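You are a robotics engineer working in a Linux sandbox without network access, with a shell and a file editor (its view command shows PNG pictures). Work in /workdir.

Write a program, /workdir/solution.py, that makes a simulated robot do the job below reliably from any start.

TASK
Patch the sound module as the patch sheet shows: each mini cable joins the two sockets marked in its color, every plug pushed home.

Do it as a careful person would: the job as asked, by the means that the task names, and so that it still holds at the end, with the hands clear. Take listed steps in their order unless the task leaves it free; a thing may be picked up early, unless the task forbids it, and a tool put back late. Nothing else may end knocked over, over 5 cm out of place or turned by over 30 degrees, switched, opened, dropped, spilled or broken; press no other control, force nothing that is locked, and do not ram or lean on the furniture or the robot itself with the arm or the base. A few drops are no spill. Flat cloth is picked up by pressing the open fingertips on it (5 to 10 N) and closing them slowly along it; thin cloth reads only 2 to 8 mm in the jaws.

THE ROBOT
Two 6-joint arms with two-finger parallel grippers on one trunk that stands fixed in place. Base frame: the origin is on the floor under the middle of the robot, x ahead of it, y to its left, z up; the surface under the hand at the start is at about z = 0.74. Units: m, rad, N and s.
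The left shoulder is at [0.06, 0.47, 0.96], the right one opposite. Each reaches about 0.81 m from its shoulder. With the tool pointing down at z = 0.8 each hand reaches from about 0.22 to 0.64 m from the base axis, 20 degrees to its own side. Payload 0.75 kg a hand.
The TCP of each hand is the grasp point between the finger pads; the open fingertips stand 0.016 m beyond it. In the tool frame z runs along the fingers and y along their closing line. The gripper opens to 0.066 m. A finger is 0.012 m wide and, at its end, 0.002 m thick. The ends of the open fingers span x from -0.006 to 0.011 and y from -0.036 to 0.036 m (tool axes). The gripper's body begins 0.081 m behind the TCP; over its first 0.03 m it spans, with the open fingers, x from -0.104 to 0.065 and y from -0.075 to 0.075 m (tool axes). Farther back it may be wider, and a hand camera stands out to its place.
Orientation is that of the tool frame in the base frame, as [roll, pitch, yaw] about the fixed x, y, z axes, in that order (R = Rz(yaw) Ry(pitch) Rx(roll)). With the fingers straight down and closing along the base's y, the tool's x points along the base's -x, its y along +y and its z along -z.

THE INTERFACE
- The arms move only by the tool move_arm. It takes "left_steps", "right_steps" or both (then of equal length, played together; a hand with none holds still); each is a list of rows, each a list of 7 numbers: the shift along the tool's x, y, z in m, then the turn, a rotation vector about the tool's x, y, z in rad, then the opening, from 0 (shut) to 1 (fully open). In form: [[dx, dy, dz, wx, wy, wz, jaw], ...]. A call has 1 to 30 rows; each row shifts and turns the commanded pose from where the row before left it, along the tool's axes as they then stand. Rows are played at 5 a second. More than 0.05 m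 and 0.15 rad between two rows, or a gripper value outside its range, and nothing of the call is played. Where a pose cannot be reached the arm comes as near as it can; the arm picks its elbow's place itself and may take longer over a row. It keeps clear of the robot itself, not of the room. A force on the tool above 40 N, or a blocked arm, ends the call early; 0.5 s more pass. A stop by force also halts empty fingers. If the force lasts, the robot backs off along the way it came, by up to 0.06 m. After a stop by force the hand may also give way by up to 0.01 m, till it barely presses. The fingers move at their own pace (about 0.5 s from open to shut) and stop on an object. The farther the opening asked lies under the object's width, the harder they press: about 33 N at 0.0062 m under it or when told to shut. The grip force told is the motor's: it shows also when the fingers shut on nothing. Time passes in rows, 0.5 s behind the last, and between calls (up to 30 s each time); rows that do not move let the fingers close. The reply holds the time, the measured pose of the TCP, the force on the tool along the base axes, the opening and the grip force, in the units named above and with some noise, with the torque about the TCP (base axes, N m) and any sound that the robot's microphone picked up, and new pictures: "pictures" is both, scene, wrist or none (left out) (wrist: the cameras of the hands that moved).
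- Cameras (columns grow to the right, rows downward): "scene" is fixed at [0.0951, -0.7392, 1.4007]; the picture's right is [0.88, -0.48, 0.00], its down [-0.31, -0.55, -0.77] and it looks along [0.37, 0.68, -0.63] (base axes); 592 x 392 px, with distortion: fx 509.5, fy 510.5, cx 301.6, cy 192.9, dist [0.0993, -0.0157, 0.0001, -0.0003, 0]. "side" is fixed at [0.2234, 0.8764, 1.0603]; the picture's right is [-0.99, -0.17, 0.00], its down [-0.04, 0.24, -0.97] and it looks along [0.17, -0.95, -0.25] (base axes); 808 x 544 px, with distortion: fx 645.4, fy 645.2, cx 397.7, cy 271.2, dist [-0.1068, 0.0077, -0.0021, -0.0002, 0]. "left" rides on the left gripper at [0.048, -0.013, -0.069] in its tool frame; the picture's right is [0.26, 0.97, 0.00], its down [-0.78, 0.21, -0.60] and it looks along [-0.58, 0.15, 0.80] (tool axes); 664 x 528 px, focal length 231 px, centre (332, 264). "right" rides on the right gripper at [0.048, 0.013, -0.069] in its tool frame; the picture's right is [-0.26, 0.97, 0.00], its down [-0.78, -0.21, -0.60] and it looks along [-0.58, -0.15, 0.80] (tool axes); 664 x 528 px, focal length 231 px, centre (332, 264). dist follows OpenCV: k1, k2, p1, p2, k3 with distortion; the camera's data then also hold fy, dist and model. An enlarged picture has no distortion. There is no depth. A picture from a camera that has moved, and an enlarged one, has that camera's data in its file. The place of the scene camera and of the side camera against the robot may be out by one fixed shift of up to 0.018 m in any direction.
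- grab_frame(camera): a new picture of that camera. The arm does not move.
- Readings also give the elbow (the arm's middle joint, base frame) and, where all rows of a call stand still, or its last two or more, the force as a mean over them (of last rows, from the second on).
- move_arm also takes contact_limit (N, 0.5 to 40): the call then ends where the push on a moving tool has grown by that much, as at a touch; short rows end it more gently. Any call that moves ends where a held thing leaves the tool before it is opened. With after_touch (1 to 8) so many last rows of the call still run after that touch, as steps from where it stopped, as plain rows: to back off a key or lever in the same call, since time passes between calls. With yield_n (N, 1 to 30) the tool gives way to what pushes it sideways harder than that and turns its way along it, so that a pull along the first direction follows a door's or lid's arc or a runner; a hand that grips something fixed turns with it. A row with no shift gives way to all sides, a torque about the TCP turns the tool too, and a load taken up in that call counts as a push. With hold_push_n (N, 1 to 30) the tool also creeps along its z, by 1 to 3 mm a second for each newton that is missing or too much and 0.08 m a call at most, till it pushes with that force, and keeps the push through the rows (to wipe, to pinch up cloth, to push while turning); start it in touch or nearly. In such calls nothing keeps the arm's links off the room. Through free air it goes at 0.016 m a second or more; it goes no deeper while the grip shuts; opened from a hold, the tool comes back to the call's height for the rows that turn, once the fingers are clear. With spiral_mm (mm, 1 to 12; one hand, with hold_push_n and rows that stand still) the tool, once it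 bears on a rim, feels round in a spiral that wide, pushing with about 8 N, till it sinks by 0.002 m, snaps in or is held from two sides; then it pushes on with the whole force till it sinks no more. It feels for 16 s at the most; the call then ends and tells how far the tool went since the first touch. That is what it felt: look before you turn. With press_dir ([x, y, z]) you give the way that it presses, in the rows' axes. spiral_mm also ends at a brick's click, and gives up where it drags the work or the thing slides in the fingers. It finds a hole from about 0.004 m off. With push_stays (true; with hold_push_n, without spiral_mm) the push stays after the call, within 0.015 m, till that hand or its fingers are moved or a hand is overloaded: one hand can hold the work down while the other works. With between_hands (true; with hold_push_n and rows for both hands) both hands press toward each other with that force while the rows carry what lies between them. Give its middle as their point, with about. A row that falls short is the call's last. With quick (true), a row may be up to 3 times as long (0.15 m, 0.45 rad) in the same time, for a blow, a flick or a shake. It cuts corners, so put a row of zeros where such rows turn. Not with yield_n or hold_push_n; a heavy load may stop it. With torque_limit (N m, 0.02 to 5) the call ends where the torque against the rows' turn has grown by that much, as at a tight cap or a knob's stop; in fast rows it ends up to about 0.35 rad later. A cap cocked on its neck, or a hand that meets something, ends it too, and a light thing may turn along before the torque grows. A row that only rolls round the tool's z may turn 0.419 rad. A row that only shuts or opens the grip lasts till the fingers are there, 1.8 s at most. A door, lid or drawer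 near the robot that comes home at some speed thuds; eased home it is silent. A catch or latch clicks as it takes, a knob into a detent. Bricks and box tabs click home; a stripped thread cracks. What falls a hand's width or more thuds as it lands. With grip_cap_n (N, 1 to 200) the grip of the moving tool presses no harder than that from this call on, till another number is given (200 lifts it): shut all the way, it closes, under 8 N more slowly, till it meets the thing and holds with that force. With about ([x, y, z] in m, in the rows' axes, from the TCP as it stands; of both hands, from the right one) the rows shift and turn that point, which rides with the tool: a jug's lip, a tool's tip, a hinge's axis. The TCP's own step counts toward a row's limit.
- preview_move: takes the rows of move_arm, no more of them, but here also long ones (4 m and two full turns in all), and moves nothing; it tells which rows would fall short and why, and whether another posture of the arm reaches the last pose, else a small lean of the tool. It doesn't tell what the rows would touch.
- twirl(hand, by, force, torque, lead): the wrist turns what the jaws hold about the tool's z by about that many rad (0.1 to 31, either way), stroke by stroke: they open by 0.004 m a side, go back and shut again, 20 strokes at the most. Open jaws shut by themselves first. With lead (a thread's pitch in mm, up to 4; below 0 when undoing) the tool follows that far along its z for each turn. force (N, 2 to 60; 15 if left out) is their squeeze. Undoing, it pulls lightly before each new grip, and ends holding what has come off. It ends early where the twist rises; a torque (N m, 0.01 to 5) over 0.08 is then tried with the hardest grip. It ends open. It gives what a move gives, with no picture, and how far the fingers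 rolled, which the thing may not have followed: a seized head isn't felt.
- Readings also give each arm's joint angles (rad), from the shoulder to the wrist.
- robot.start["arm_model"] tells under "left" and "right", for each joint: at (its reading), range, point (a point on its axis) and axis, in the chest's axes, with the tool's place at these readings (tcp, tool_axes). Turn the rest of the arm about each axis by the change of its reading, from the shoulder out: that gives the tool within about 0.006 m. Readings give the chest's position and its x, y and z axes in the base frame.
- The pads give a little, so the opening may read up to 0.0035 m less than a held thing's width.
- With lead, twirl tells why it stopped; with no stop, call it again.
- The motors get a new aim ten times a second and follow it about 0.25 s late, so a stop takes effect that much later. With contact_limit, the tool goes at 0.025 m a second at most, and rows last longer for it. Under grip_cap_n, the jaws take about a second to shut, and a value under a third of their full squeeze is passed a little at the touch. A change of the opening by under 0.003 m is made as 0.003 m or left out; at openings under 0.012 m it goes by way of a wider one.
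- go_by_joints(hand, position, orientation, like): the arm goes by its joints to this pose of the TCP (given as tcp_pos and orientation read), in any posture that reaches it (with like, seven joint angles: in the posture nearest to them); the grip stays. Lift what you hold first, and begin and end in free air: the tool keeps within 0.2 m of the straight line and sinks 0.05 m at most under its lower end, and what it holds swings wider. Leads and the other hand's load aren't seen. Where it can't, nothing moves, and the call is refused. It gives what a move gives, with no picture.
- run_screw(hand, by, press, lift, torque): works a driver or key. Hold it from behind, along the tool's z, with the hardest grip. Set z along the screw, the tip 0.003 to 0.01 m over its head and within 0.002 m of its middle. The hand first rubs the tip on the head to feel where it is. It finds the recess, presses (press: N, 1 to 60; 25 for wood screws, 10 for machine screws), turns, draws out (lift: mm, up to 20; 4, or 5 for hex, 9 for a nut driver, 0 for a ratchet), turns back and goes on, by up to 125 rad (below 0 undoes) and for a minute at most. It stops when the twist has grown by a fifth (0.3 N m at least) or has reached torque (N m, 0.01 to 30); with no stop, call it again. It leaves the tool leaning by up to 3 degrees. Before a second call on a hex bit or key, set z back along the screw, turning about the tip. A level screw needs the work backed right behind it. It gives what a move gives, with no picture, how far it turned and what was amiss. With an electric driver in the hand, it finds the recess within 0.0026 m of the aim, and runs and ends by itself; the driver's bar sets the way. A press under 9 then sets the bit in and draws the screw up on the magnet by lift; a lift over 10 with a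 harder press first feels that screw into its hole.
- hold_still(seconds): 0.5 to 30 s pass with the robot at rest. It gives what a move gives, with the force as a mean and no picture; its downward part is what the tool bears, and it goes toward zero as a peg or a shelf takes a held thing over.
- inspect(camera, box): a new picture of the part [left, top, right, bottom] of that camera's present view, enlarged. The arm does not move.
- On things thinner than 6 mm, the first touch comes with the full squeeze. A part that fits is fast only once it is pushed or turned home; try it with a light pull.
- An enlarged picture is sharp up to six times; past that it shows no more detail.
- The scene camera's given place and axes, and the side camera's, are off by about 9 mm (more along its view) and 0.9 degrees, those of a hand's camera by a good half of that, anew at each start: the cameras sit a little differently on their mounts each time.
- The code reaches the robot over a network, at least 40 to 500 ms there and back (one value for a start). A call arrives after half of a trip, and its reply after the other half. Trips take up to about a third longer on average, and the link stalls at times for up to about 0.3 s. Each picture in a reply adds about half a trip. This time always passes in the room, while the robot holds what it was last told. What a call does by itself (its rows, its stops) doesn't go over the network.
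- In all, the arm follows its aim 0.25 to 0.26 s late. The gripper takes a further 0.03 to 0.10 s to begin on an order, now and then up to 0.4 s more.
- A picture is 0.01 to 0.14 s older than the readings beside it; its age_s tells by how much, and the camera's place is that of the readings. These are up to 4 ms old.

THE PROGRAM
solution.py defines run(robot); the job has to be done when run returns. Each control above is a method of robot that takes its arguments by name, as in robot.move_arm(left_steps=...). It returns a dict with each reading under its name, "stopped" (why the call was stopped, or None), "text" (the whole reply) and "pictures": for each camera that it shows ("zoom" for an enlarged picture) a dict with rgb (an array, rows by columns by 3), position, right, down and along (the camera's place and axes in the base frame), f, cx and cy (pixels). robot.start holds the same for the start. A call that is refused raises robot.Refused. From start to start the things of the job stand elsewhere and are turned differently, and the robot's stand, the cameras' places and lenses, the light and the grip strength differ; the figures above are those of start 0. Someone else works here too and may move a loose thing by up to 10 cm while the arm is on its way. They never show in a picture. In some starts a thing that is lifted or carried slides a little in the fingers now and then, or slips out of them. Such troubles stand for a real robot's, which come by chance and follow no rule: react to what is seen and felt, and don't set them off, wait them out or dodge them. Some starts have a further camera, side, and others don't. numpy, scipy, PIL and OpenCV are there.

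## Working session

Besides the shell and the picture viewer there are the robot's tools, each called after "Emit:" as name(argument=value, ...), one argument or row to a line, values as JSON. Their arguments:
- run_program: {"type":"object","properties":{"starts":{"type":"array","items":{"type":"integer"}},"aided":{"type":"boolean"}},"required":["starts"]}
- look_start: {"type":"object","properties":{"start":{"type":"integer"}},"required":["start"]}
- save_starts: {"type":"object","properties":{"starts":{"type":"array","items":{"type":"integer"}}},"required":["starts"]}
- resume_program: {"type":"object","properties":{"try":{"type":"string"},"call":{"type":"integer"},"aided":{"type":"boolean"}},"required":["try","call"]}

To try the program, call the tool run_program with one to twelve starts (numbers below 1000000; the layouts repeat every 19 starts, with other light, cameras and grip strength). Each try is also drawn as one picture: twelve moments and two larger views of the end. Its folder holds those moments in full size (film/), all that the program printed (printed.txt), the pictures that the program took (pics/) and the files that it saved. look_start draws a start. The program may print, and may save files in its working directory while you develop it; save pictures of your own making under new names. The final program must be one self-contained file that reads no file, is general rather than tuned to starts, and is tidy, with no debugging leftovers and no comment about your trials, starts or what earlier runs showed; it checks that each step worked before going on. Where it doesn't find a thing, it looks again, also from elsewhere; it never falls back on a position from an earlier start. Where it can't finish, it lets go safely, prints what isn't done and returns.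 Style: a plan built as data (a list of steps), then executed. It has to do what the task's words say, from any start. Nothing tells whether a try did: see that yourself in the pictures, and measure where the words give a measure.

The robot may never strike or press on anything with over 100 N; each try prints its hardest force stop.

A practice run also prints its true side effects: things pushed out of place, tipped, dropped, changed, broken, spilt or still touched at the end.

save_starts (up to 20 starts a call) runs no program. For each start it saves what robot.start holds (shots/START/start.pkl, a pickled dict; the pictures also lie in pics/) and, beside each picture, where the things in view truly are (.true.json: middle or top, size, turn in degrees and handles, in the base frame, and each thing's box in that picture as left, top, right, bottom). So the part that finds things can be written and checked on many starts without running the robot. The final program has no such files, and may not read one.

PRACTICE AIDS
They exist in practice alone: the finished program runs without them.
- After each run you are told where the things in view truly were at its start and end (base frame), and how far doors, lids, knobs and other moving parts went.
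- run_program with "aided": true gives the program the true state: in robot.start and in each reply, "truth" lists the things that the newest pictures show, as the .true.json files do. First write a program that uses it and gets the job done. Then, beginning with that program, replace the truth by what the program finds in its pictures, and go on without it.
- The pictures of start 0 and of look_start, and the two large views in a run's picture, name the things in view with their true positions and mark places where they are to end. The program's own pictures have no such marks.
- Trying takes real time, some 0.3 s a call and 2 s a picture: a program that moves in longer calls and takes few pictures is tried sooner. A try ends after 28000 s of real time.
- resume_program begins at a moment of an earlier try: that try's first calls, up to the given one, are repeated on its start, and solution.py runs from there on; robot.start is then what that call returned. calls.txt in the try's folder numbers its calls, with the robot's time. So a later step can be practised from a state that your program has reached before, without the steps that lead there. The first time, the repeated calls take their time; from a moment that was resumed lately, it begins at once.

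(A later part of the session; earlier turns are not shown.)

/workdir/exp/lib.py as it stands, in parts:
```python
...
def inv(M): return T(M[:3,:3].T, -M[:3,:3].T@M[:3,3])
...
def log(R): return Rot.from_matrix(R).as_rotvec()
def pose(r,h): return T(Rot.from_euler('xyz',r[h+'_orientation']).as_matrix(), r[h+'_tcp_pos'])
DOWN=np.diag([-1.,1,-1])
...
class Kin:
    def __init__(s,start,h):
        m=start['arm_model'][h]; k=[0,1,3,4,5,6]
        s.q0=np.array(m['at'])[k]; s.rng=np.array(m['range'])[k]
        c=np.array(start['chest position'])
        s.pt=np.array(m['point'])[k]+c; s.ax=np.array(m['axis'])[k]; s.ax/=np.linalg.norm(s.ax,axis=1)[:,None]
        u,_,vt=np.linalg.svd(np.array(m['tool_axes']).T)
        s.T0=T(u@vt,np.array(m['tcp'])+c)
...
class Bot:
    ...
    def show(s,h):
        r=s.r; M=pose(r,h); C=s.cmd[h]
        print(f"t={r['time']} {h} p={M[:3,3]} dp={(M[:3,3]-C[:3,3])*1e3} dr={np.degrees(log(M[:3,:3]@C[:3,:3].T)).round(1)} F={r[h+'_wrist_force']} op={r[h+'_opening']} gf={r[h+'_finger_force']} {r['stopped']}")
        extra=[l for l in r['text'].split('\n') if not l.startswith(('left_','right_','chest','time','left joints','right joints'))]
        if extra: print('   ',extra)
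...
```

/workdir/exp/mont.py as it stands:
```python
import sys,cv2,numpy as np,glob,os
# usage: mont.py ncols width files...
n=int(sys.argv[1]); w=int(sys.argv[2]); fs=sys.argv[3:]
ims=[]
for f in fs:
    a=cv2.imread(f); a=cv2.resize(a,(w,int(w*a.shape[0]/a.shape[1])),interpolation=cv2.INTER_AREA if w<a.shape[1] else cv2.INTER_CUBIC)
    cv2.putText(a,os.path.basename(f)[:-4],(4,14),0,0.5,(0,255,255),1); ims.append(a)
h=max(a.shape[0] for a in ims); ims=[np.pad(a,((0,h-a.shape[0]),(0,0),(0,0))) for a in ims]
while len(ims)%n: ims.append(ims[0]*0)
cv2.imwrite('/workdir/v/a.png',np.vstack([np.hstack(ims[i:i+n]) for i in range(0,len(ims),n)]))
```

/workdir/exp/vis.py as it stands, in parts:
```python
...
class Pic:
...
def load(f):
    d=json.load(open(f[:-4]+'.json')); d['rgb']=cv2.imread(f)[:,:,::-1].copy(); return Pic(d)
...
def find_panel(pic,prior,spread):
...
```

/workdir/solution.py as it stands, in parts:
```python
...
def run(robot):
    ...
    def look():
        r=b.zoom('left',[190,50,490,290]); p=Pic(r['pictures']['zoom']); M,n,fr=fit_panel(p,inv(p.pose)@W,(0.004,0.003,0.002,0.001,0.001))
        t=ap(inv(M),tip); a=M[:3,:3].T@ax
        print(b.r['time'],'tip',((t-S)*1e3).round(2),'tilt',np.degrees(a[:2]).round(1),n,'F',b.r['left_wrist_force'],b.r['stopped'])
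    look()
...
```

```bash
cd /workdir; python3 - <<'E'
import cv2,numpy as np
rows=[]
for h in('left','right'):
    ims=[cv2.resize(cv2.imread(f'shots/{i}/pics/000_{h}.png')[150:310,190:480],None,fx=1.5,fy=1.5,interpolation=cv2.INTER_CUBIC) for i in range(8)]
    rows+= [np.hstack(ims[:4]),np.hstack(ims[4:])]
cv2.imwrite('v/a.png',np.vstack(rows))
E
```

```text
(no output)
```

View /workdir/v/a.png

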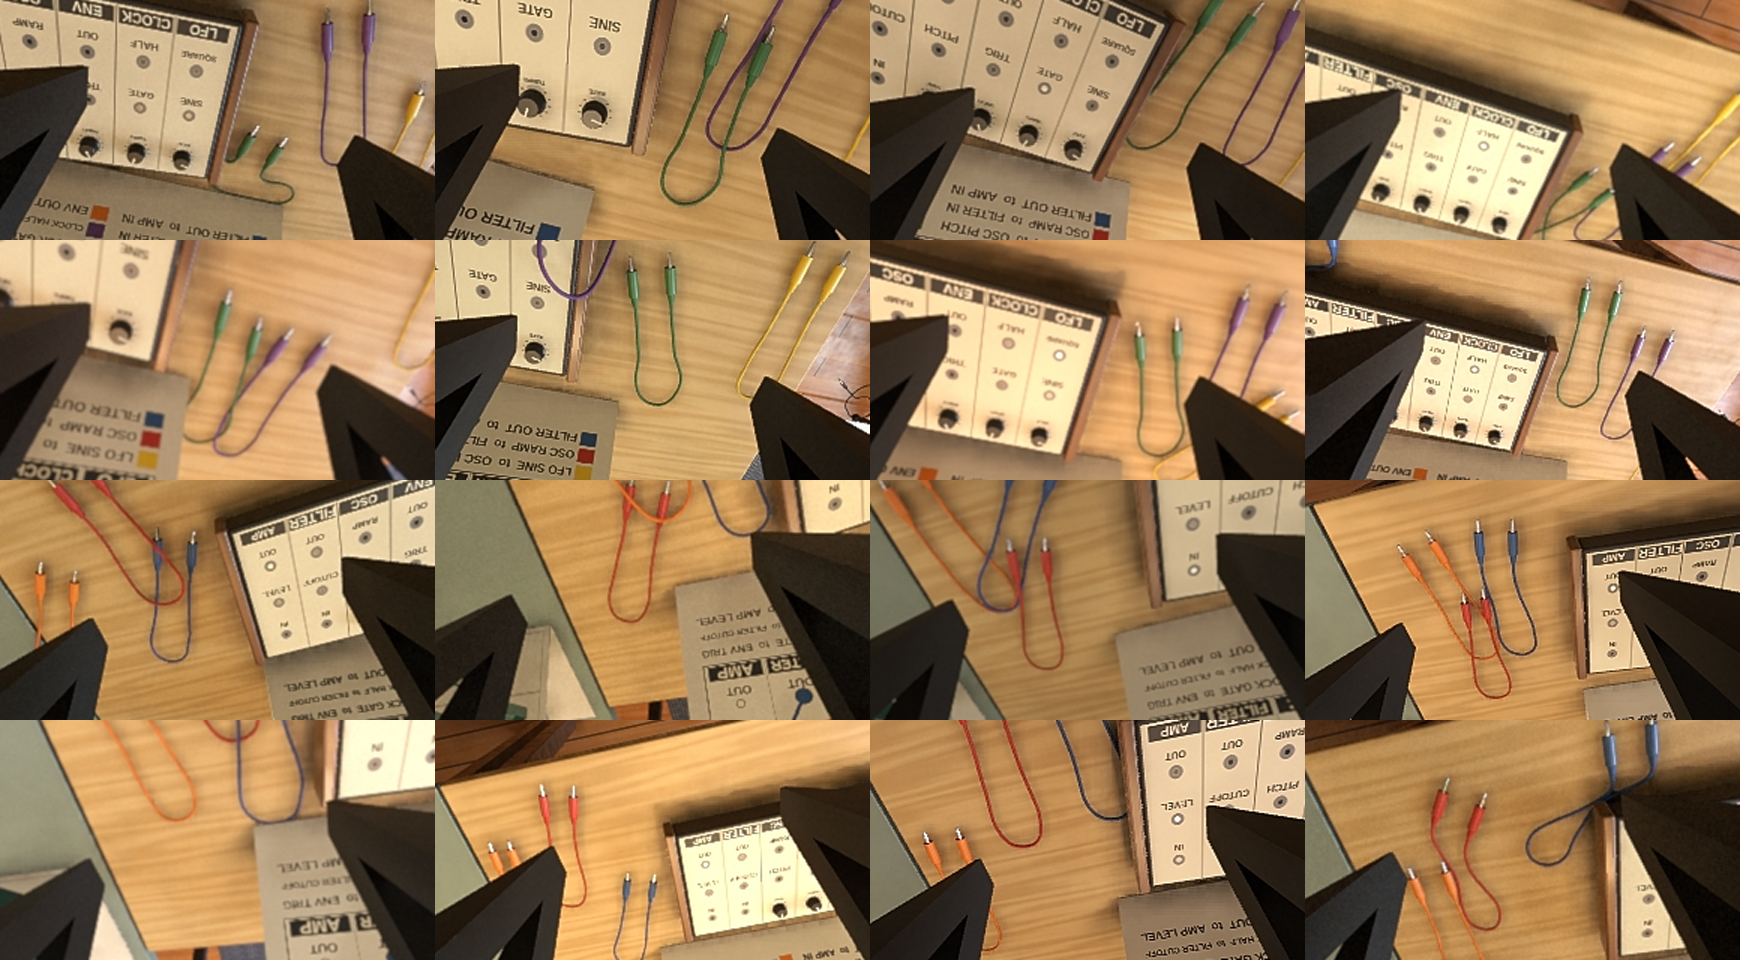

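```bash
cd /workdir; cat > src/a_geometry.py <<'E'
import itertools

import cv2
import numpy as np
from scipy.spatial.transform import Rotation

HANDS = ("left", "right")
OTHER = {"left": "right", "right": "left"}
SIDE = {"left": 1, "right": -1}
X, Y, Z = np.eye(3)
DEG = np.pi / 180


class Trouble(Exception):
    """A step did not have its effect."""


# ------------------------------------------------------------------ geometry

def length(v):
    return np.linalg.norm(v, axis=-1)


def unit(v):
    return v / np.maximum(length(v), 1e-12)[..., None]


def frame(rotation=np.eye(3), position=(0, 0, 0)):
    """A 4 x 4 pose, or a stack of them."""
    stack = np.broadcast_shapes(np.shape(rotation)[:-2], np.shape(position)[:-1])
    pose = np.zeros(stack + (4, 4))
    pose[..., :3, :3], pose[..., :3, 3], pose[..., 3, 3] = rotation, position, 1
    return pose


def shift(vector):
    return frame(position=vector)


def inverse(pose):
    return np.linalg.inv(pose)


def carry(pose, points):
    """Points given in a frame, expressed in that frame's parent."""
    return np.asarray(points) @ pose[:3, :3].T + pose[:3, 3]


def rotation(vector):
    vector = np.asarray(vector, float)
    matrices = Rotation.from_rotvec(vector.reshape(-1, 3)).as_matrix()
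    return matrices.reshape(vector.shape + (3,))


def about(axis, angle):
    return rotation(np.multiply.outer(angle, axis))


def rotation_vector(pose):
    return Rotation.from_matrix(pose[..., :3, :3]).as_rotvec()


def aligning(a, b):
    """The smallest rotation that takes direction a to direction b."""
    normal = np.cross(a, b)
    return rotation(unit(normal) * np.arctan2(length(normal), np.dot(a, b)))


def blend(a, b, parts):
    """Poses at the given parts of the straight way from pose a to pose b."""
    turn = np.multiply.outer(parts, rotation_vector(inverse(a) @ b))
    way = np.multiply.outer(parts, b[:3, 3] - a[:3, 3])
    return frame(a[:3, :3] @ rotation(turn), a[:3, 3] + way)


def attitude(heading, pitch, roll=0.0):
    """Tool axes: fingers raised from straight down by pitch, toward heading."""
    return about(Z, heading) @ about(Y, np.pi - pitch) @ about(Z, roll)


def combinations(*choices):
    """One flat array for each list of choices, covering all their combinations."""
    return [grid.ravel() for grid in np.meshgrid(*choices, indexing="ij")]

E
cat > src/b_arm.py <<'E'

# ---------------------------------------------------------------------- arms

UPPER_ARM, FOREARM, HAND = np.hypot(0.3, 0.06), 0.3, 0.2
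ELBOW_OFFSET = np.arctan2(0.06, 0.3)
# Working ranges: the elbow and the wrist stay bent, away from their singularities.
JOINT_LOW = np.array([-2.6, -1.5, ELBOW_OFFSET + 0.36, -2.95, 0.25, -2.95])
JOINT_HIGH = np.array([2.6, 1.17, 2.9, 2.95, 2.1, 2.95])
# How far friction lets each joint rest behind its command.
JOINT_PLAY = np.array([0.004, 0.017, 0.008, 0.005, 0.006, 0.004])
FULL_OPENING = 0.066
FINGER_END = 0.016


def hand_spheres(side, opening):
    """Spheres (x, y, z, radius) that cover a hand, in its tool frame."""
    spheres = [(0, 0, -0.14, 0.04), (0, 0, -0.19, 0.036),
               (0.054, -0.014 * side, -0.078, 0.016), (0.036, -0.013 * side, -0.092, 0.012),
               (-0.087, 0, -0.116, 0.026), (-0.05, 0, -0.118, 0.022)]
    spheres += [(0, y, -0.103, 0.027) for y in (-0.052, -0.018, 0.018, 0.052)]
    for z, radius in ((0.012, 0.004), (0.002, 0.007), (-0.012, 0.011), (-0.032, 0.017), (-0.058, 0.023)):
        spheres += [(0, sign * (opening / 2 + 0.7 * radius - 0.002), z, radius) for sign in (-1, 1)]
    return np.array(spheres)


class Arm:
    """One arm's kinematics and its latest readings."""

    def __init__(self, name, start):
        self.name, self.side = name, SIDE[name]
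        self.shoulder = np.array(start["chest position"]) + (0.06, 0.47 * self.side, 0)
        self.lead = np.zeros(6)
        self.jaw = 1.0
        self.grip = None
        self.read(start)
        self.mount = inverse(self.pose) @ Picture(start["pictures"][name]).pose
        self.given_mount = self.mount

    def read(self, reply):
        turn = Rotation.from_euler("xyz", reply[self.name + "_orientation"])
        self.pose = frame(turn.as_matrix(), reply[self.name + "_tcp_pos"])
        self.joints = self.solve(self.pose)[0]
        self.opening = reply[self.name + "_opening"]
        self.force = np.array(reply[self.name + "_wrist_force"])

    def links(self, joints):
        """The tool's pose and the elbow's place for joint angles."""
        q = np.moveaxis(joints, -1, 0)
        waist = about(Z, q[0])
        upper, fore = waist @ about(Y, q[1] + ELBOW_OFFSET), waist @ about(Y, q[1] + q[2])
        tool = fore @ about(Z, q[3]) @ about(Y, q[4]) @ about(Z, q[5])
        elbow = self.shoulder + UPPER_ARM * upper[..., 2]
        return frame(tool, elbow + FOREARM * fore[..., 2] + HAND * tool[..., 2]), elbow

    def solve(self, pose):
        """Joint angles for a tool pose, and their least margin (negative: out of reach)."""
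        wrist = pose[..., :3, 3] - HAND * pose[..., :3, 2] - self.shoulder
        cosine = (length(wrist) ** 2 - UPPER_ARM ** 2 - FOREARM ** 2) / (2 * UPPER_ARM * FOREARM)
        bend = np.arccos(np.clip(cosine, -1, 1))
        waist = np.arctan2(wrist[..., 1], wrist[..., 0])
        lean = (np.arctan2(length(wrist[..., :2]), wrist[..., 2])
                - np.arctan2(FOREARM * np.sin(bend), UPPER_ARM + FOREARM * np.cos(bend)))
        w = about(Y, -lean - bend) @ about(Z, -waist) @ pose[..., :3, :3]
        joints = np.stack([waist, lean - ELBOW_OFFSET, bend + ELBOW_OFFSET,
                           np.arctan2(w[..., 1, 2], w[..., 0, 2]),
                           np.arccos(np.clip(w[..., 2, 2], -1, 1)),
                           np.arctan2(w[..., 2, 1], -w[..., 2, 0])], -1)
        return joints, np.minimum(joints - JOINT_LOW, JOINT_HIGH - joints).min(-1)

    def spheres(self, joints, opening=None):
        """Centres and radii of spheres that cover the hand and the arm."""
        pose, elbow = self.links(joints)
        hand = hand_spheres(self.side, self.opening if opening is None else opening)
        centres = hand[:, :3] @ np.swapaxes(pose[..., :3, :3], -1, -2) + pose[..., None, :3, 3]
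        wrist = pose[..., :3, 3] - HAND * pose[..., :3, 2]
        arm = [wrist + (elbow - wrist) * part for part in (0.2, 0.4, 0.6, 0.8, 1)]
        return np.concatenate([centres, np.stack(arm, -2)], -2), np.r_[hand[:, 3], [0.04] * len(arm)]

    def rows(self, track):
        """Rows for move_arm along a joint track, leading each joint by its play."""
        aims, lead = [self.joints + self.lead], self.lead
        for before, joints in zip([self.joints, *track], track):
            lead = np.clip(lead + 10 * (joints - before), -JOINT_PLAY, JOINT_PLAY)
            aims.append(joints + lead)
        poses = self.links(np.array(aims))[0]
        steps = inverse(poses[:-1]) @ poses[1:]
        rows = np.c_[steps[:, :3, 3], rotation_vector(steps), np.full(len(steps), self.jaw)]
        return rows.tolist(), aims[-1]

E
cat > src/c_picture.py <<'E'

# ------------------------------------------------------------------ pictures

def sample(image, pixels):
    """The image's values at pixel positions of any array shape."""
    shape = pixels.shape[:-1]
    grid = np.clip(pixels, -1e4, 1e4).astype(np.float32).reshape(-1, shape[-1], 2)
    values = cv2.remap(image, grid[..., 0], grid[..., 1], cv2.INTER_LINEAR, borderMode=cv2.BORDER_REPLICATE)
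    return values.reshape(shape + image.shape[2:])


def blur(image, sigma):
    return cv2.GaussianBlur(image.astype(np.float32), (0, 0), sigma)


def peaks(scores, offsets):
    """For each row of scores: the offset of its peak, between samples, and the peak's height."""
    k = np.clip(scores.argmax(1), 1, len(offsets) - 2)
    before, top, after = (scores[np.arange(len(k)), k + i] for i in (-1, 0, 1))
    part = np.clip(0.5 * (before - after) / np.minimum(before - 2 * top + after, -1e-9), -1, 1)
    return offsets[k] + part * (offsets[1] - offsets[0]), top


class Picture:
    """A hand camera's picture, with its pinhole model and its pose in the base frame."""

    def __init__(self, data):
        self.rgb, self.focus = data["rgb"], data["f"]
        self.centre = np.array([data["cx"], data["cy"]]) - 0.5
        self.size = np.array(self.rgb.shape[1::-1])
        axes = Rotation.from_matrix(np.transpose([data["right"], data["down"], data["along"]]))
        self.pose = frame(axes.as_matrix(), data["position"])
        self.smooth = blur(self.rgb, 0.8)
        self.grey = np.log(self.smooth + 12).mean(2)

    def pixel(self, points):
        return points[..., :2] / np.maximum(points[..., 2:], 1e-4) * self.focus + self.centre

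    def ray(self, pixels):
        slope = (pixels - self.centre) / self.focus
        return unit(np.concatenate([slope, np.ones_like(slope[..., :1])], -1))

    def shows(self, pixels, border=1):
        return ((pixels >= border) & (pixels <= self.size - 1 - border)).all(-1)

E
cat > build.py <<'E'
import sys,glob
parts=sorted(glob.glob('/workdir/src/[a-z]_*.py'))
code=''.join(open(p).read() for p in parts)
open('/workdir/exp/core.py','w').write(code)
if len(sys.argv)>1:
    open('/workdir/solution.py','w').write(code+('' if sys.argv[1]=='final' else '\n\n'+open(sys.argv[1]).read()))
E
mkdir -p dev; cat > dev/survey0.py <<'E'
import sys,pickle; sys.path.insert(0,'/workdir/exp')
import vis
np.set_printoptions(precision=4, suppress=True, linewidth=170)
def run(robot):
    A={h:Arm(h,robot.start) for h in HANDS}; LOG=[]
    def go(goals):
        q={h:A[h].solve(g) for h,g in goals.items()}
        for h in q:
            if q[h][1]<0: print('limit',h,q[h])
        n=max(3,int(max(abs(q[h][0]-A[h].joints).sum() for h in q)/0.1)+1)
        parts=np.linspace(0,1,n+1)[1:,None]
        tr={h:A[h].joints+(q[h][0]-A[h].joints)*parts for h in q}
        for i in range(0,n,30):
            rows={h:A[h].rows(tr[h][i:i+30]) for h in q}
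            r=robot.move_arm(**{h+'_steps':rows[h][0] for h in q})
            for h in A:
                old=A[h].joints; A[h].read(r)
                if h in q: A[h].lead=np.clip(rows[h][1]-A[h].joints,-JOINT_PLAY,JOINT_PLAY)
        for h in q: print(h,'err mrad',((A[h].joints-q[h][0])*1e3).round(0),'dir',np.sign(tr[h][-1]-tr[h][-2]).astype(int),r['stopped'] or '')
    def zoom(h,box): return robot.inspect(camera=h,box=box)['pictures']['zoom']
    go({h:frame(attitude(0,15*DEG),(0.33,0.13*SIDE[h],1.11)) for h in HANDS})
    best=None
    for h in HANDS:
        p=vis.Pic(robot.grab_frame(camera=h)['pictures'][h])
        M,n,fr=vis.find_panel(p,inverse(p.pose)@shift((0.43,0,0.785)),0.17); W=p.pose@M
        print(h,n,round(fr,2),W[:3,3],np.degrees(rotation_vector(W)))
        if best is None or n>best[0]: best=n,W
    c=best[1][:3,3]
    go({h:frame(attitude(-0.35*SIDE[h],12*DEG),(c[0]-0.07,c[1]+0.29*SIDE[h],0.99)) for h in HANDS})
    for h in HANDS:
        robot.grab_frame(camera=h); zoom(h,[166,20,498,284])
    go({'left':frame(attitude(-0.3,48*DEG),(c[0]-0.10,c[1]+0.09,1.08))})
    robot.grab_frame(camera='left'); zoom('left',[166,20,498,284])
E
python3 build.py dev/survey0.py; python3 -c "
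import sys; sys.path.insert(0,'exp')
from core import *; import pickle, lib
s=pickle.load(open('shots/3/start.pkl','rb'))
for h in HANDS:
    a=Arm(h,s); print(a.joints, lib.joints(s,h), abs(a.links(a.joints)[0]-a.pose).max(), a.spheres(np.array([a.joints]*3))[0].shape); print(a.rows(a.joints+np.array([[0.01]*6,[.02]*6])))
"
```

```text
[-0.9059  0.2881  1.3137 -0.0002  1.5509 -0.9042] [-0.906  0.29   1.312 -0.002  1.55  -0.904] 4.440892098500626e-16 (3, 25, 3)
([[-0.0037112672956666204, 0.009982683568893286, 0.0169641360937125, -0.05674511938179802, 0.02684849928624567, 0.0005135489954505961, 1.0], [-0.002685337109792574, 0.00653793395119559, 0.007285515201168491, -0.02915192966443537, 0.012047907397584753, 0.000424141384783783, 1.0]], array([-0.8819,  0.3251,  1.3417,  0.0248,  1.5769, -0.8802]))
[ 0.8873  0.1893  1.3344 -0.0013  1.6306  0.8856] [0.887 0.19  1.333 0.    1.63  0.885] 4.440892098500626e-16 (3, 25, 3)
([[0.009365718133637402, 0.0023315792311615346, 0.01621051329549461, 0.03854717538390339, 0.049519822385875926, -0.0007300179725826242, 1.0], [0.006392231217306921, 0.0015154800394270307, 0.006981500155988529, 0.01809871922338167, 0.025816659089081675, -0.00039386307072271853, 1.0]], array([0.9113, 0.2263, 1.3624, 0.0237, 1.6566, 0.9096]))
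```

Emit:
run_program(
  starts=[0,1,2,3,4,5,6,7,8,9],
)

```text
start 0: the program ran to its end; ended at 17 s after 11 calls; force stops 0; side effects: none; picture: runs/011_start0/film.png
truly, at the start (base frame, m): yellow mini cable middle [0.493, 0.395, 0.742]; yellow mini plug middle [0.394, 0.391, 0.745], turned -76.0 degrees; yellow mini plug middle [0.403, 0.354, 0.745], turned -76.0 degrees; green mini cable middle [0.554, 0.212, 0.742]; green mini plug middle [0.501, 0.23, 0.745], turned -100.0 degrees; green mini plug middle [0.494, 0.192, 0.745], turned -100.0 degrees; red mini cable middle [0.402, -0.258, 0.747]; red mini plug middle [0.305, -0.271, 0.745], turned -70.0 degrees; red mini plug middle [0.318, -0.306, 0.745], turned -70.0 degrees; purple mini cable middle [0.44, 0.289, 0.742]; purple mini plug middle [0.345, 0.263, 0.745], turned -64.0 degrees; purple mini plug middle [0.361, 0.229, 0.745], turned -64.0 degrees; blue mini cable middle [0.491, -0.252, 0.742]; blue mini plug middle [0.406, -0.2, 0.745], turned -110.0 degrees; blue mini plug middle [0.393, -0.236, 0.745], turned -110.0 degrees; orange mini cable middle [0.488, -0.416, 0.742]
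truly, at the end (base frame, m): yellow mini cable middle [0.493, 0.395, 0.742]; yellow mini plug middle [0.394, 0.391, 0.745], turned -76.0 degrees; yellow mini plug middle [0.403, 0.354, 0.745], turned -76.0 degrees; green mini cable middle [0.554, 0.212, 0.742]; green mini plug middle [0.501, 0.23, 0.745], turned -100.0 degrees; green mini plug middle [0.494, 0.192, 0.745], turned -100.0 degrees; red mini cable middle [0.402, -0.258, 0.747]; red mini plug middle [0.305, -0.271, 0.745], turned -70.0 degrees; red mini plug middle [0.318, -0.306, 0.745], turned -70.0 degrees; purple mini cable middle [0.44, 0.289, 0.742]; purple mini plug middle [0.345, 0.263, 0.745], turned -64.0 degrees; purple mini plug middle [0.361, 0.229, 0.745], turned -64.0 degrees; blue mini cable middle [0.491, -0.252, 0.742]; blue mini plug middle [0.406, -0.2, 0.745], turned -110.0 degrees; blue mini plug middle [0.393, -0.236, 0.745], turned -110.0 degrees; orange mini cable middle [0.488, -0.416, 0.742]
left err mrad [-2.  2. -1. -1.  4. -6.] dir [-1 -1 -1  1  1 -1] 
right err mrad [ 3.  9. -5. -3.  8.  2.] dir [ 1  1 -1 -1  1  1] 
left 348 0.76 [ 0.4527 -0.0003  0.7811] [-0.0448  2.6604  3.8065]
right 345 0.76 [ 0.4573 -0.0128  0.7752] [-1.3105  3.6556  2.4914]
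left err mrad [  9.   1.  -2. -15.   0.   5.] dir [ 1 -1  1 -1 -1  1] 
right err mrad [-3.  1. -2.  9.  3. -2.] dir [-1 -1  1  1 -1 -1] 
left err mrad [-8.  4.  6. 12.  5. -7.] dir [-1  1 -1  1 -1 -1]

start 1: the program ran to its end; ended at 22 s after 12 calls; force stops 0; side effects: none; picture: runs/011_start1/film.png
truly, at the start (base frame, m): yellow mini cable middle [0.414, 0.289, 0.742]; yellow mini plug middle [0.315, 0.285, 0.745], turned -77.0 degrees; yellow mini plug middle [0.324, 0.248, 0.745], turned -77.0 degrees; green mini cable middle [0.445, 0.129, 0.744]; green mini plug middle [0.347, 0.141, 0.746], turned -87.0 degrees; green mini plug middle [0.35, 0.103, 0.745], turned -86.0 degrees; red mini cable middle [0.502, -0.425, 0.742]; red mini plug middle [0.422, -0.367, 0.745], turned -115.0 degrees; red mini plug middle [0.406, -0.401, 0.745], turned -115.0 degrees; purple mini cable middle [0.368, 0.151, 0.742]; purple mini plug middle [0.272, 0.175, 0.745], turned -92.0 degrees; purple mini plug middle [0.27, 0.137, 0.745], turned -92.0 degrees; blue mini cable middle [0.414, -0.298, 0.742]; blue mini plug middle [0.317, -0.317, 0.745], turned -68.0 degrees; blue mini plug middle [0.331, -0.352, 0.745], turned -68.0 degrees; orange mini cable middle [0.38, -0.383, 0.746]
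truly, at the end (base frame, m): yellow mini cable middle [0.414, 0.289, 0.742]; yellow mini plug middle [0.315, 0.285, 0.745], turned -77.0 degrees; yellow mini plug middle [0.324, 0.248, 0.745], turned -77.0 degrees; green mini cable middle [0.445, 0.129, 0.744]; green mini plug middle [0.347, 0.141, 0.746], turned -87.0 degrees; green mini plug middle [0.35, 0.103, 0.745], turned -86.0 degrees; red mini cable middle [0.502, -0.425, 0.742]; red mini plug middle [0.422, -0.367, 0.745], turned -115.0 degrees; red mini plug middle [0.406, -0.401, 0.745], turned -115.0 degrees; purple mini cable middle [0.368, 0.151, 0.742]; purple mini plug middle [0.272, 0.175, 0.745], turned -92.0 degrees; purple mini plug middle [0.27, 0.137, 0.745], turned -92.0 degrees; blue mini cable middle [0.414, -0.298, 0.742]; blue mini plug middle [0.317, -0.317, 0.745], turned -68.0 degrees; blue mini plug middle [0.331, -0.352, 0.745], turned -68.0 degrees; orange mini cable middle [0.38, -0.383, 0.746]
left err mrad [-3. -1.  6.  2.  2. -3.] dir [-1 -1  1  1  1 -1] 
right err mrad [  4.   5.  11. -10.   6.   1.] dir [ 1  1 -1 -1  1  1] 
left 307 0.74 [ 0.4058 -0.0841  0.773 ] [ 3.2118 -3.9186  5.5169]
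right 302 0.76 [ 0.3686 -0.084   0.7724] [3.5582 3.2398 8.0226]
left err mrad [ 3. -8.  7. -5. -2. -2.] dir [ 1 -1  1 -1 -1  1] 
right err mrad [-7. -2. -1. 15. -7. -8.] dir [-1 -1  1  1 -1 -1] 
left err mrad [-7. -4. 11.  8. -7. -4.] dir [-1  1 -1  1 -1 -1]

start 2: the program ran to its end; ended at 24 s after 13 calls; force stops 0; side effects: none; picture: runs/011_start2/film.png
truly, at the start (base frame, m): yellow mini cable middle [0.45, 0.451, 0.742]; yellow mini plug middle [0.351, 0.452, 0.745], turned -79.0 degrees; yellow mini plug middle [0.358, 0.415, 0.745], turned -79.0 degrees; green mini cable middle [0.405, 0.241, 0.742]; green mini plug middle [0.311, 0.273, 0.745], turned -98.0 degrees; green mini plug middle [0.306, 0.235, 0.745], turned -98.0 degrees; red mini cable middle [0.508, -0.262, 0.743]; red mini plug middle [0.418, -0.223, 0.745], turned -103.0 degrees; red mini plug middle [0.409, -0.259, 0.746], turned -100.0 degrees; purple mini cable middle [0.387, 0.347, 0.742]; purple mini plug middle [0.287, 0.347, 0.745], turned -79.0 degrees; purple mini plug middle [0.295, 0.31, 0.745], turned -79.0 degrees; blue mini cable middle [0.407, -0.263, 0.745]; blue mini plug middle [0.338, -0.189, 0.745], turned -129.0 degrees; blue mini plug middle [0.32, -0.221, 0.745], turned -125.0 degrees; orange mini cable middle [0.403, -0.307, 0.742]
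truly, at the end (base frame, m): yellow mini cable middle [0.45, 0.451, 0.742]; yellow mini plug middle [0.351, 0.452, 0.745], turned -79.0 degrees; yellow mini plug middle [0.358, 0.415, 0.745], turned -79.0 degrees; green mini cable middle [0.405, 0.241, 0.742]; green mini plug middle [0.311, 0.273, 0.745], turned -98.0 degrees; green mini plug middle [0.306, 0.235, 0.745], turned -98.0 degrees; red mini cable middle [0.508, -0.262, 0.743]; red mini plug middle [0.418, -0.223, 0.745], turned -103.0 degrees; red mini plug middle [0.409, -0.259, 0.746], turned -100.0 degrees; purple mini cable middle [0.387, 0.347, 0.742]; purple mini plug middle [0.287, 0.347, 0.745], turned -79.0 degrees; purple mini plug middle [0.295, 0.31, 0.745], turned -79.0 degrees; blue mini cable middle [0.407, -0.263, 0.745]; blue mini plug middle [0.338, -0.189, 0.745], turned -129.0 degrees; blue mini plug middle [0.32, -0.221, 0.745], turned -125.0 degrees; orange mini cable middle [0.403, -0.307, 0.742]
left err mrad [ 2.  4. -2. -2.  7. -2.] dir [-1 -1 -1  1  1 -1] 
right err mrad [ 3.  0.  8. -1.  2.  3.] dir [ 1 -1 -1 -1  1  1] 
left 353 0.79 [0.4129 0.0426 0.7725] [ 1.3684  1.2417 -6.5949]
right 285 0.76 [0.3868 0.0483 0.779 ] [ 0.4852  3.3865 -1.5116]
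left err mrad [  2.  -8.   1. -10.  -2.   1.] dir [ 1 -1  1 -1 -1  1] 
right err mrad [ -4.  -5.   8.   8. -12.  -1.] dir [-1 -1  1  1 -1 -1] 
left err mrad [-7. -2.  5.  6.  1. -8.] dir [-1  1 -1  1 -1 -1]

start 3: the program ran to its end; ended at 16 s after 11 calls; force stops 0; side effects: none; picture: runs/011_start3/film.png
truly, at the start (base frame, m): yellow mini cable middle [0.457, 0.362, 0.742]; yellow mini plug middle [0.364, 0.398, 0.745], turned -100.0 degrees; yellow mini plug middle [0.357, 0.361, 0.745], turned -100.0 degrees; green mini cable middle [0.586, 0.23, 0.752]; green mini plug middle [0.511, 0.282, 0.745], turned -116.0 degrees; green mini plug middle [0.494, 0.246, 0.745], turned -116.0 degrees; red mini cable middle [0.561, -0.242, 0.744]; red mini plug middle [0.464, -0.222, 0.746], turned -94.0 degrees; red mini plug middle [0.465, -0.248, 0.746], turned -98.0 degrees; purple mini cable middle [0.535, 0.306, 0.743]; purple mini plug middle [0.446, 0.357, 0.746], turned -111.0 degrees; purple mini plug middle [0.439, 0.317, 0.745], turned -110.0 degrees; blue mini cable middle [0.484, -0.194, 0.742]; blue mini plug middle [0.391, -0.171, 0.745], turned -101.0 degrees; blue mini plug middle [0.384, -0.208, 0.745], turned -101.0 degrees; orange mini cable middle [0.482, -0.253, 0.742]
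truly, at the end (base frame, m): yellow mini cable middle [0.457, 0.362, 0.742]; yellow mini plug middle [0.364, 0.398, 0.745], turned -100.0 degrees; yellow mini plug middle [0.357, 0.361, 0.745], turned -100.0 degrees; green mini cable middle [0.586, 0.23, 0.752]; green mini plug middle [0.511, 0.282, 0.745], turned -116.0 degrees; green mini plug middle [0.494, 0.246, 0.745], turned -116.0 degrees; red mini cable middle [0.561, -0.242, 0.744]; red mini plug middle [0.464, -0.222, 0.746], turned -94.0 degrees; red mini plug middle [0.465, -0.248, 0.746], turned -98.0 degrees; purple mini cable middle [0.535, 0.306, 0.743]; purple mini plug middle [0.446, 0.357, 0.746], turned -111.0 degrees; purple mini plug middle [0.439, 0.317, 0.745], turned -110.0 degrees; blue mini cable middle [0.484, -0.194, 0.742]; blue mini plug middle [0.391, -0.171, 0.745], turned -101.0 degrees; blue mini plug middle [0.384, -0.208, 0.745], turned -101.0 degrees; orange mini cable middle [0.482, -0.253, 0.742]
left err mrad [-8. 11. -4.  2.  5. -9.] dir [-1 -1 -1  1  1 -1] 
right err mrad [-0.  5.  7. -1. -9.  1.] dir [ 1 -1 -1 -1 -1  1] 
left 251 0.55 [0.5349 0.0573 0.7754] [ 1.6516 -1.5912 -4.0028]
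right 363 0.8 [0.5276 0.0376 0.7756] [ 0.3324  0.6286 -6.2825]
left err mrad [  4.   2.  -1. -20.   1.   7.] dir [ 1 -1  1 -1 -1  1] 
right err mrad [-4.  1. -1. 17. -4. -1.] dir [-1  1  1  1 -1 -1] 
left err mrad [ 1. -8.  5.  6. -3.  2.] dir [-1 -1 -1  1 -1 -1]

start 4: the program ran to its end; ended at 20 s after 13 calls; force stops 0; side effects: none; picture: runs/011_start4/film.png
truly, at the start (base frame, m): yellow mini cable middle [0.385, 0.452, 0.742]; yellow mini plug middle [0.286, 0.449, 0.745], turned -77.0 degrees; yellow mini plug middle [0.294, 0.412, 0.745], turned -77.0 degrees; green mini cable middle [0.545, 0.264, 0.743]; green mini plug middle [0.457, 0.284, 0.746], turned -86.0 degrees; green mini plug middle [0.44, 0.246, 0.745], turned -89.0 degrees; red mini cable middle [0.363, -0.202, 0.742]; red mini plug middle [0.265, -0.205, 0.745], turned -77.0 degrees; red mini plug middle [0.273, -0.242, 0.745], turned -77.0 degrees; purple mini cable middle [0.554, 0.314, 0.743]; purple mini plug middle [0.457, 0.353, 0.745], turned -101.0 degrees; purple mini plug middle [0.46, 0.311, 0.745], turned -104.0 degrees; blue mini cable middle [0.459, -0.165, 0.743]; blue mini plug middle [0.362, -0.15, 0.745], turned -89.0 degrees; blue mini plug middle [0.363, -0.188, 0.745], turned -89.0 degrees; orange mini cable middle [0.435, -0.279, 0.742]
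truly, at the end (base frame, m): yellow mini cable middle [0.385, 0.452, 0.742]; yellow mini plug middle [0.286, 0.449, 0.745], turned -77.0 degrees; yellow mini plug middle [0.294, 0.412, 0.745], turned -77.0 degrees; green mini cable middle [0.545, 0.264, 0.743]; green mini plug middle [0.457, 0.284, 0.746], turned -86.0 degrees; green mini plug middle [0.44, 0.246, 0.745], turned -89.0 degrees; red mini cable middle [0.363, -0.202, 0.742]; red mini plug middle [0.265, -0.205, 0.745], turned -77.0 degrees; red mini plug middle [0.273, -0.242, 0.745], turned -77.0 degrees; purple mini cable middle [0.554, 0.314, 0.743]; purple mini plug middle [0.457, 0.353, 0.745], turned -101.0 degrees; purple mini plug middle [0.46, 0.311, 0.745], turned -104.0 degrees; blue mini cable middle [0.459, -0.165, 0.743]; blue mini plug middle [0.362, -0.15, 0.745], turned -89.0 degrees; blue mini plug middle [0.363, -0.188, 0.745], turned -89.0 degrees; orange mini cable middle [0.435, -0.279, 0.742]
left err mrad [-4.  5.  1.  6.  6. -5.] dir [-1 -1 -1  1  1 -1] 
right err mrad [ 6.  5.  3. -9.  5.  2.] dir [ 1 -1 -1 -1  1  1] 
left 277 0.64 [0.398  0.0194 0.7782] [-2.0016  2.3318 -3.5176]
right 271 0.69 [0.3942 0.0549 0.7773] [ 2.4894  4.498  -3.9646]
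left err mrad [  4. -12.   5.  -5.  -8.  -3.] dir [ 1 -1  1 -1 -1  1] 
right err mrad [-3. -9.  3.  6. -5. -2.] dir [-1 -1  1  1 -1 -1] 
left err mrad [ -8.   0.  -2.   7.   6. -10.] dir [-1  1 -1  1 -1 -1]

start 5: the program ran to its end; ended at 22 s after 12 calls; force stops 0; side effects: none; picture: runs/011_start5/film.png
truly, at the start (base frame, m): yellow mini cable middle [0.522, 0.473, 0.742]; yellow mini plug middle [0.425, 0.493, 0.745], turned -90.0 degrees; yellow mini plug middle [0.425, 0.455, 0.745], turned -90.0 degrees; green mini cable middle [0.564, 0.343, 0.742]; green mini plug middle [0.466, 0.331, 0.745], turned -72.0 degrees; green mini plug middle [0.478, 0.295, 0.745], turned -72.0 degrees; red mini cable middle [0.454, -0.214, 0.742]; red mini plug middle [0.364, -0.174, 0.745], turned -106.0 degrees; red mini plug middle [0.356, -0.209, 0.745], turned -102.0 degrees; purple mini cable middle [0.434, 0.246, 0.779]; purple mini plug middle [0.364, 0.289, 0.745], turned -104.0 degrees; purple mini plug middle [0.355, 0.252, 0.745], turned -104.0 degrees; blue mini cable middle [0.595, -0.149, 0.742]; blue mini plug middle [0.508, -0.1, 0.745], turned -108.0 degrees; blue mini plug middle [0.496, -0.136, 0.745], turned -108.0 degrees; orange mini cable middle [0.512, -0.297, 0.742]
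truly, at the end (base frame, m): yellow mini cable middle [0.522, 0.473, 0.742]; yellow mini plug middle [0.425, 0.493, 0.745], turned -90.0 degrees; yellow mini plug middle [0.425, 0.455, 0.745], turned -90.0 degrees; green mini cable middle [0.564, 0.343, 0.742]; green mini plug middle [0.466, 0.331, 0.745], turned -72.0 degrees; green mini plug middle [0.478, 0.295, 0.745], turned -72.0 degrees; red mini cable middle [0.454, -0.214, 0.742]; red mini plug middle [0.364, -0.174, 0.745], turned -106.0 degrees; red mini plug middle [0.356, -0.209, 0.745], turned -102.0 degrees; purple mini cable middle [0.434, 0.246, 0.779]; purple mini plug middle [0.364, 0.289, 0.745], turned -104.0 degrees; purple mini plug middle [0.355, 0.252, 0.745], turned -104.0 degrees; blue mini cable middle [0.595, -0.149, 0.742]; blue mini plug middle [0.508, -0.1, 0.745], turned -108.0 degrees; blue mini plug middle [0.496, -0.136, 0.745], turned -108.0 degrees; orange mini cable middle [0.512, -0.297, 0.742]
left err mrad [-6.  9.  5. 10.  4. -6.] dir [-1  1 -1  1  1 -1] 
right err mrad [-2.  7. -1.  1. -0. -6.] dir [-1 -1  1 -1 -1 -1] 
left 339 0.74 [0.4943 0.0906 0.772 ] [0.1471 3.564  1.5797]
right 268 0.59 [0.5435 0.0738 0.7648] [-2.2145 -0.2392 -3.1278]
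left err mrad [ 1.  1. -3. -3.  1. -2.] dir [ 1 -1  1 -1 -1  1] 
right err mrad [-5.  1.  6. 10. -8. -6.] dir [-1  1  1  1 -1 -1] 
left err mrad [-6. -3. 11. 15.  1. -9.] dir [-1 -1  1  1 -1 -1]

start 6: the program ran to its end; ended at 16 s after 11 calls; force stops 0; side effects: none; picture: runs/011_start6/film.png
truly, at the start (base frame, m): yellow mini cable middle [0.552, 0.315, 0.744]; yellow mini plug middle [0.483, 0.386, 0.745], turned -124.0 degrees; yellow mini plug middle [0.462, 0.354, 0.746], turned -124.0 degrees; green mini cable middle [0.506, 0.244, 0.742]; green mini plug middle [0.409, 0.226, 0.745], turned -69.0 degrees; green mini plug middle [0.423, 0.191, 0.745], turned -69.0 degrees; red mini cable middle [0.419, -0.289, 0.742]; red mini plug middle [0.323, -0.267, 0.745], turned -92.0 degrees; red mini plug middle [0.322, -0.305, 0.745], turned -92.0 degrees; purple mini cable middle [0.463, 0.304, 0.742]; purple mini plug middle [0.365, 0.313, 0.745], turned -84.0 degrees; purple mini plug middle [0.367, 0.275, 0.745], turned -84.0 degrees; blue mini cable middle [0.407, -0.192, 0.742]; blue mini plug middle [0.308, -0.192, 0.745], turned -78.0 degrees; blue mini plug middle [0.316, -0.23, 0.745], turned -78.0 degrees; orange mini cable middle [0.561, -0.387, 0.742]
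truly, at the end (base frame, m): yellow mini cable middle [0.552, 0.315, 0.744]; yellow mini plug middle [0.483, 0.386, 0.745], turned -124.0 degrees; yellow mini plug middle [0.462, 0.354, 0.746], turned -124.0 degrees; green mini cable middle [0.506, 0.244, 0.742]; green mini plug middle [0.409, 0.226, 0.745], turned -69.0 degrees; green mini plug middle [0.423, 0.191, 0.745], turned -69.0 degrees; red mini cable middle [0.419, -0.289, 0.742]; red mini plug middle [0.323, -0.267, 0.745], turned -92.0 degrees; red mini plug middle [0.322, -0.305, 0.745], turned -92.0 degrees; purple mini cable middle [0.463, 0.304, 0.742]; purple mini plug middle [0.365, 0.313, 0.745], turned -84.0 degrees; purple mini plug middle [0.367, 0.275, 0.745], turned -84.0 degrees; blue mini cable middle [0.407, -0.192, 0.742]; blue mini plug middle [0.308, -0.192, 0.745], turned -78.0 degrees; blue mini plug middle [0.316, -0.23, 0.745], turned -78.0 degrees; orange mini cable middle [0.561, -0.387, 0.742]
left err mrad [-2.  9. -3.  3.  4.  0.] dir [-1 -1 -1  1  1 -1] 
right err mrad [ 3.  2.  6. -7.  2. -1.] dir [ 1 -1 -1 -1  1  1] 
left 233 0.51 [ 0.4913 -0.0162  0.7843] [-1.6319 -0.6636 -0.7662]
right 367 0.8 [ 0.4996 -0.005   0.7835] [ 0.2397 -0.9224 -4.3603]
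left err mrad [  8.  -8.   4. -21.  -4.  13.] dir [ 1 -1  1 -1 -1  1] 
right err mrad [-2. -1.  0. 13. -4. -3.] dir [-1 -1  1  1 -1 -1] 
left err mrad [-0. -7.  8.  5. -3.  1.] dir [-1  1 -1  1 -1 -1]

start 7: the program ran to its end; ended at 23 s after 12 calls; force stops 0; side effects: none; picture: runs/011_start7/film.png
truly, at the start (base frame, m): yellow mini cable middle [0.631, 0.494, 0.742]; yellow mini plug middle [0.533, 0.506, 0.745], turned -86.0 degrees; yellow mini plug middle [0.535, 0.468, 0.745], turned -86.0 degrees; green mini cable middle [0.459, 0.313, 0.742]; green mini plug middle [0.361, 0.32, 0.745], turned -83.0 degrees; green mini plug middle [0.366, 0.282, 0.745], turned -83.0 degrees; red mini cable middle [0.478, -0.206, 0.742]; red mini plug middle [0.399, -0.175, 0.745], turned -124.0 degrees; red mini plug middle [0.377, -0.207, 0.745], turned -124.0 degrees; purple mini cable middle [0.501, 0.398, 0.742]; purple mini plug middle [0.403, 0.409, 0.745], turned -85.0 degrees; purple mini plug middle [0.406, 0.371, 0.745], turned -85.0 degrees; blue mini cable middle [0.424, -0.074, 0.742]; blue mini plug middle [0.359, -0.003, 0.745], turned -87.0 degrees; blue mini plug middle [0.361, -0.041, 0.745], turned -87.0 degrees; orange mini cable middle [0.561, -0.244, 0.742]
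truly, at the end (base frame, m): yellow mini cable middle [0.631, 0.494, 0.742]; yellow mini plug middle [0.533, 0.506, 0.745], turned -86.0 degrees; yellow mini plug middle [0.535, 0.468, 0.745], turned -86.0 degrees; green mini cable middle [0.459, 0.313, 0.742]; green mini plug middle [0.361, 0.32, 0.745], turned -83.0 degrees; green mini plug middle [0.366, 0.282, 0.745], turned -83.0 degrees; red mini cable middle [0.478, -0.206, 0.742]; red mini plug middle [0.399, -0.175, 0.745], turned -124.0 degrees; red mini plug middle [0.377, -0.207, 0.745], turned -124.0 degrees; purple mini cable middle [0.501, 0.398, 0.742]; purple mini plug middle [0.403, 0.409, 0.745], turned -85.0 degrees; purple mini plug middle [0.406, 0.371, 0.745], turned -85.0 degrees; blue mini cable middle [0.424, -0.074, 0.742]; blue mini plug middle [0.359, -0.003, 0.745], turned -87.0 degrees; blue mini plug middle [0.361, -0.041, 0.745], turned -87.0 degrees; orange mini cable middle [0.561, -0.244, 0.742]
left err mrad [-3.  5.  4.  0. -2. -3.] dir [-1  1 -1  1 -1 -1] 
right err mrad [ 3.  0.  3. -0.  4. -1.] dir [ 1 -1 -1 -1  1  1] 
left 329 0.72 [0.5218 0.102  0.7657] [-0.6451  0.8775 -0.9716]
right 246 0.54 [0.5559 0.0489 0.7889] [ 1.5885 -3.9703 -5.1712]
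left err mrad [ 2.  3. -1. -9.  0.  5.] dir [ 1 -1  1 -1 -1  1] 
right err mrad [-4.  5. -3. 10. -0. -1.] dir [-1  1  1  1 -1 -1] 
left err mrad [ -8.  -2.   3.  18.   6. -14.] dir [-1 -1  1  1 -1 -1]

start 8: the program ran to its end; ended at 28 s after 12 calls; force stops 0; side effects: none; picture: runs/011_start8/film.png
truly, at the start (base frame, m): yellow mini cable middle [0.422, 0.287, 0.742]; yellow mini plug middle [0.325, 0.303, 0.745], turned -88.0 degrees; yellow mini plug middle [0.326, 0.266, 0.745], turned -88.0 degrees; green mini cable middle [0.522, 0.159, 0.742]; green mini plug middle [0.426, 0.134, 0.745], turned -65.0 degrees; green mini plug middle [0.442, 0.1, 0.745], turned -65.0 degrees; red mini cable middle [0.465, -0.386, 0.744]; red mini plug middle [0.367, -0.377, 0.746], turned -86.0 degrees; red mini plug middle [0.369, -0.413, 0.745], turned -83.0 degrees; purple mini cable middle [0.42, 0.204, 0.742]; purple mini plug middle [0.322, 0.222, 0.745], turned -89.0 degrees; purple mini plug middle [0.323, 0.184, 0.745], turned -89.0 degrees; blue mini cable middle [0.403, -0.339, 0.742]; blue mini plug middle [0.312, -0.298, 0.745], turned -103.0 degrees; blue mini plug middle [0.304, -0.335, 0.745], turned -103.0 degrees; orange mini cable middle [0.371, -0.434, 0.742]
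truly, at the end (base frame, m): yellow mini cable middle [0.422, 0.287, 0.742]; yellow mini plug middle [0.325, 0.303, 0.745], turned -88.0 degrees; yellow mini plug middle [0.326, 0.266, 0.745], turned -88.0 degrees; green mini cable middle [0.522, 0.159, 0.742]; green mini plug middle [0.426, 0.134, 0.745], turned -65.0 degrees; green mini plug middle [0.442, 0.1, 0.745], turned -65.0 degrees; red mini cable middle [0.465, -0.386, 0.744]; red mini plug middle [0.367, -0.377, 0.746], turned -86.0 degrees; red mini plug middle [0.369, -0.413, 0.745], turned -83.0 degrees; purple mini cable middle [0.42, 0.204, 0.742]; purple mini plug middle [0.322, 0.222, 0.745], turned -89.0 degrees; purple mini plug middle [0.323, 0.184, 0.745], turned -89.0 degrees; blue mini cable middle [0.403, -0.339, 0.742]; blue mini plug middle [0.312, -0.298, 0.745], turned -103.0 degrees; blue mini plug middle [0.304, -0.335, 0.745], turned -103.0 degrees; orange mini cable middle [0.371, -0.434, 0.742]
left err mrad [  4.  -2.  10.  -3. -10.   3.] dir [ 1 -1  1  1 -1  1] 
right err mrad [  6.  13.   2. -10.   7.   8.] dir [ 1  1 -1 -1  1  1] 
left 172 0.42 [ 0.4164 -0.1038  0.7773] [1.2845 0.7699 0.1823]
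right 310 0.68 [ 0.4065 -0.1011  0.7798] [-0.3866  2.779   2.051 ]
left err mrad [ 4. -3.  5. -6. -7.  4.] dir [ 1 -1  1 -1 -1  1] 
right err mrad [ 7. -8. -0.  1. -2.  9.] dir [-1 -1  1  1 -1 -1] 
left err mrad [-4. -4.  8.  5.  5. -1.] dir [-1  1 -1  1  1 -1]

start 9: the program ran to its end; ended at 27 s after 13 calls; force stops 0; side effects: none; picture: runs/011_start9/film.png
truly, at the start (base frame, m): yellow mini cable middle [0.423, 0.444, 0.742]; yellow mini plug middle [0.333, 0.486, 0.745], turned -104.0 degrees; yellow mini plug middle [0.324, 0.449, 0.745], turned -104.0 degrees; green mini cable middle [0.472, 0.309, 0.742]; green mini plug middle [0.42, 0.341, 0.745], turned -98.0 degrees; green mini plug middle [0.415, 0.303, 0.745], turned -98.0 degrees; red mini cable middle [0.448, -0.209, 0.742]; red mini plug middle [0.354, -0.18, 0.745], turned -96.0 degrees; red mini plug middle [0.35, -0.217, 0.745], turned -96.0 degrees; purple mini cable middle [0.317, 0.361, 0.742]; purple mini plug middle [0.224, 0.395, 0.745], turned -99.0 degrees; purple mini plug middle [0.218, 0.358, 0.745], turned -99.0 degrees; blue mini cable middle [0.403, -0.1, 0.742]; blue mini plug middle [0.305, -0.08, 0.745], turned -90.0 degrees; blue mini plug middle [0.305, -0.118, 0.745], turned -91.0 degrees; orange mini cable middle [0.517, -0.293, 0.742]
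truly, at the end (base frame, m): yellow mini cable middle [0.423, 0.444, 0.742]; yellow mini plug middle [0.333, 0.486, 0.745], turned -104.0 degrees; yellow mini plug middle [0.324, 0.449, 0.745], turned -104.0 degrees; green mini cable middle [0.472, 0.309, 0.742]; green mini plug middle [0.42, 0.341, 0.745], turned -98.0 degrees; green mini plug middle [0.415, 0.303, 0.745], turned -98.0 degrees; red mini cable middle [0.448, -0.209, 0.742]; red mini plug middle [0.354, -0.18, 0.745], turned -96.0 degrees; red mini plug middle [0.35, -0.217, 0.745], turned -96.0 degrees; purple mini cable middle [0.317, 0.361, 0.742]; purple mini plug middle [0.224, 0.395, 0.745], turned -99.0 degrees; purple mini plug middle [0.218, 0.358, 0.745], turned -99.0 degrees; blue mini cable middle [0.403, -0.1, 0.742]; blue mini plug middle [0.305, -0.08, 0.745], turned -90.0 degrees; blue mini plug middle [0.305, -0.118, 0.745], turned -91.0 degrees; orange mini cable middle [0.517, -0.293, 0.742]
left err mrad [-5.  5. 11. 10. -4. -3.] dir [-1  1 -1  1  1 -1] 
right err mrad [ 3.  2.  2. -4. -1.  5.] dir [ 1 -1  1 -1 -1  1] 
left 183 0.47 [0.3575 0.094  0.7787] [-1.8593  2.6028  1.429 ]
right 169 0.37 [0.5207 0.0854 0.7977] [2.443  3.6561 6.2187]
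left err mrad [  3. -13.  -1.  -8.  -6.   6.] dir [ 1 -1  1 -1 -1  1] 
right err mrad [ 2. -8.  3. -2. -2.  8.] dir [-1 -1  1  1 -1 -1] 
left err mrad [-11.  -0.   6.  13.   1.  -7.] dir [-1  1 -1  1 -1 -1]
```

```bash
cd /workdir; ls runs/011_start1/pics | grep png; python3 exp/mont.py 4 440 $(for s in 1 5; do ls runs/011_start$s/pics/0*.png | grep -v 000_; done)
```

```text
000_left.png
000_right.png
000_scene.png
000_side.png
003_left.png
004_right.png
008_left.png
009_zoom.png
010_right.png
011_zoom.png
014_left.png
015_zoom.png
```

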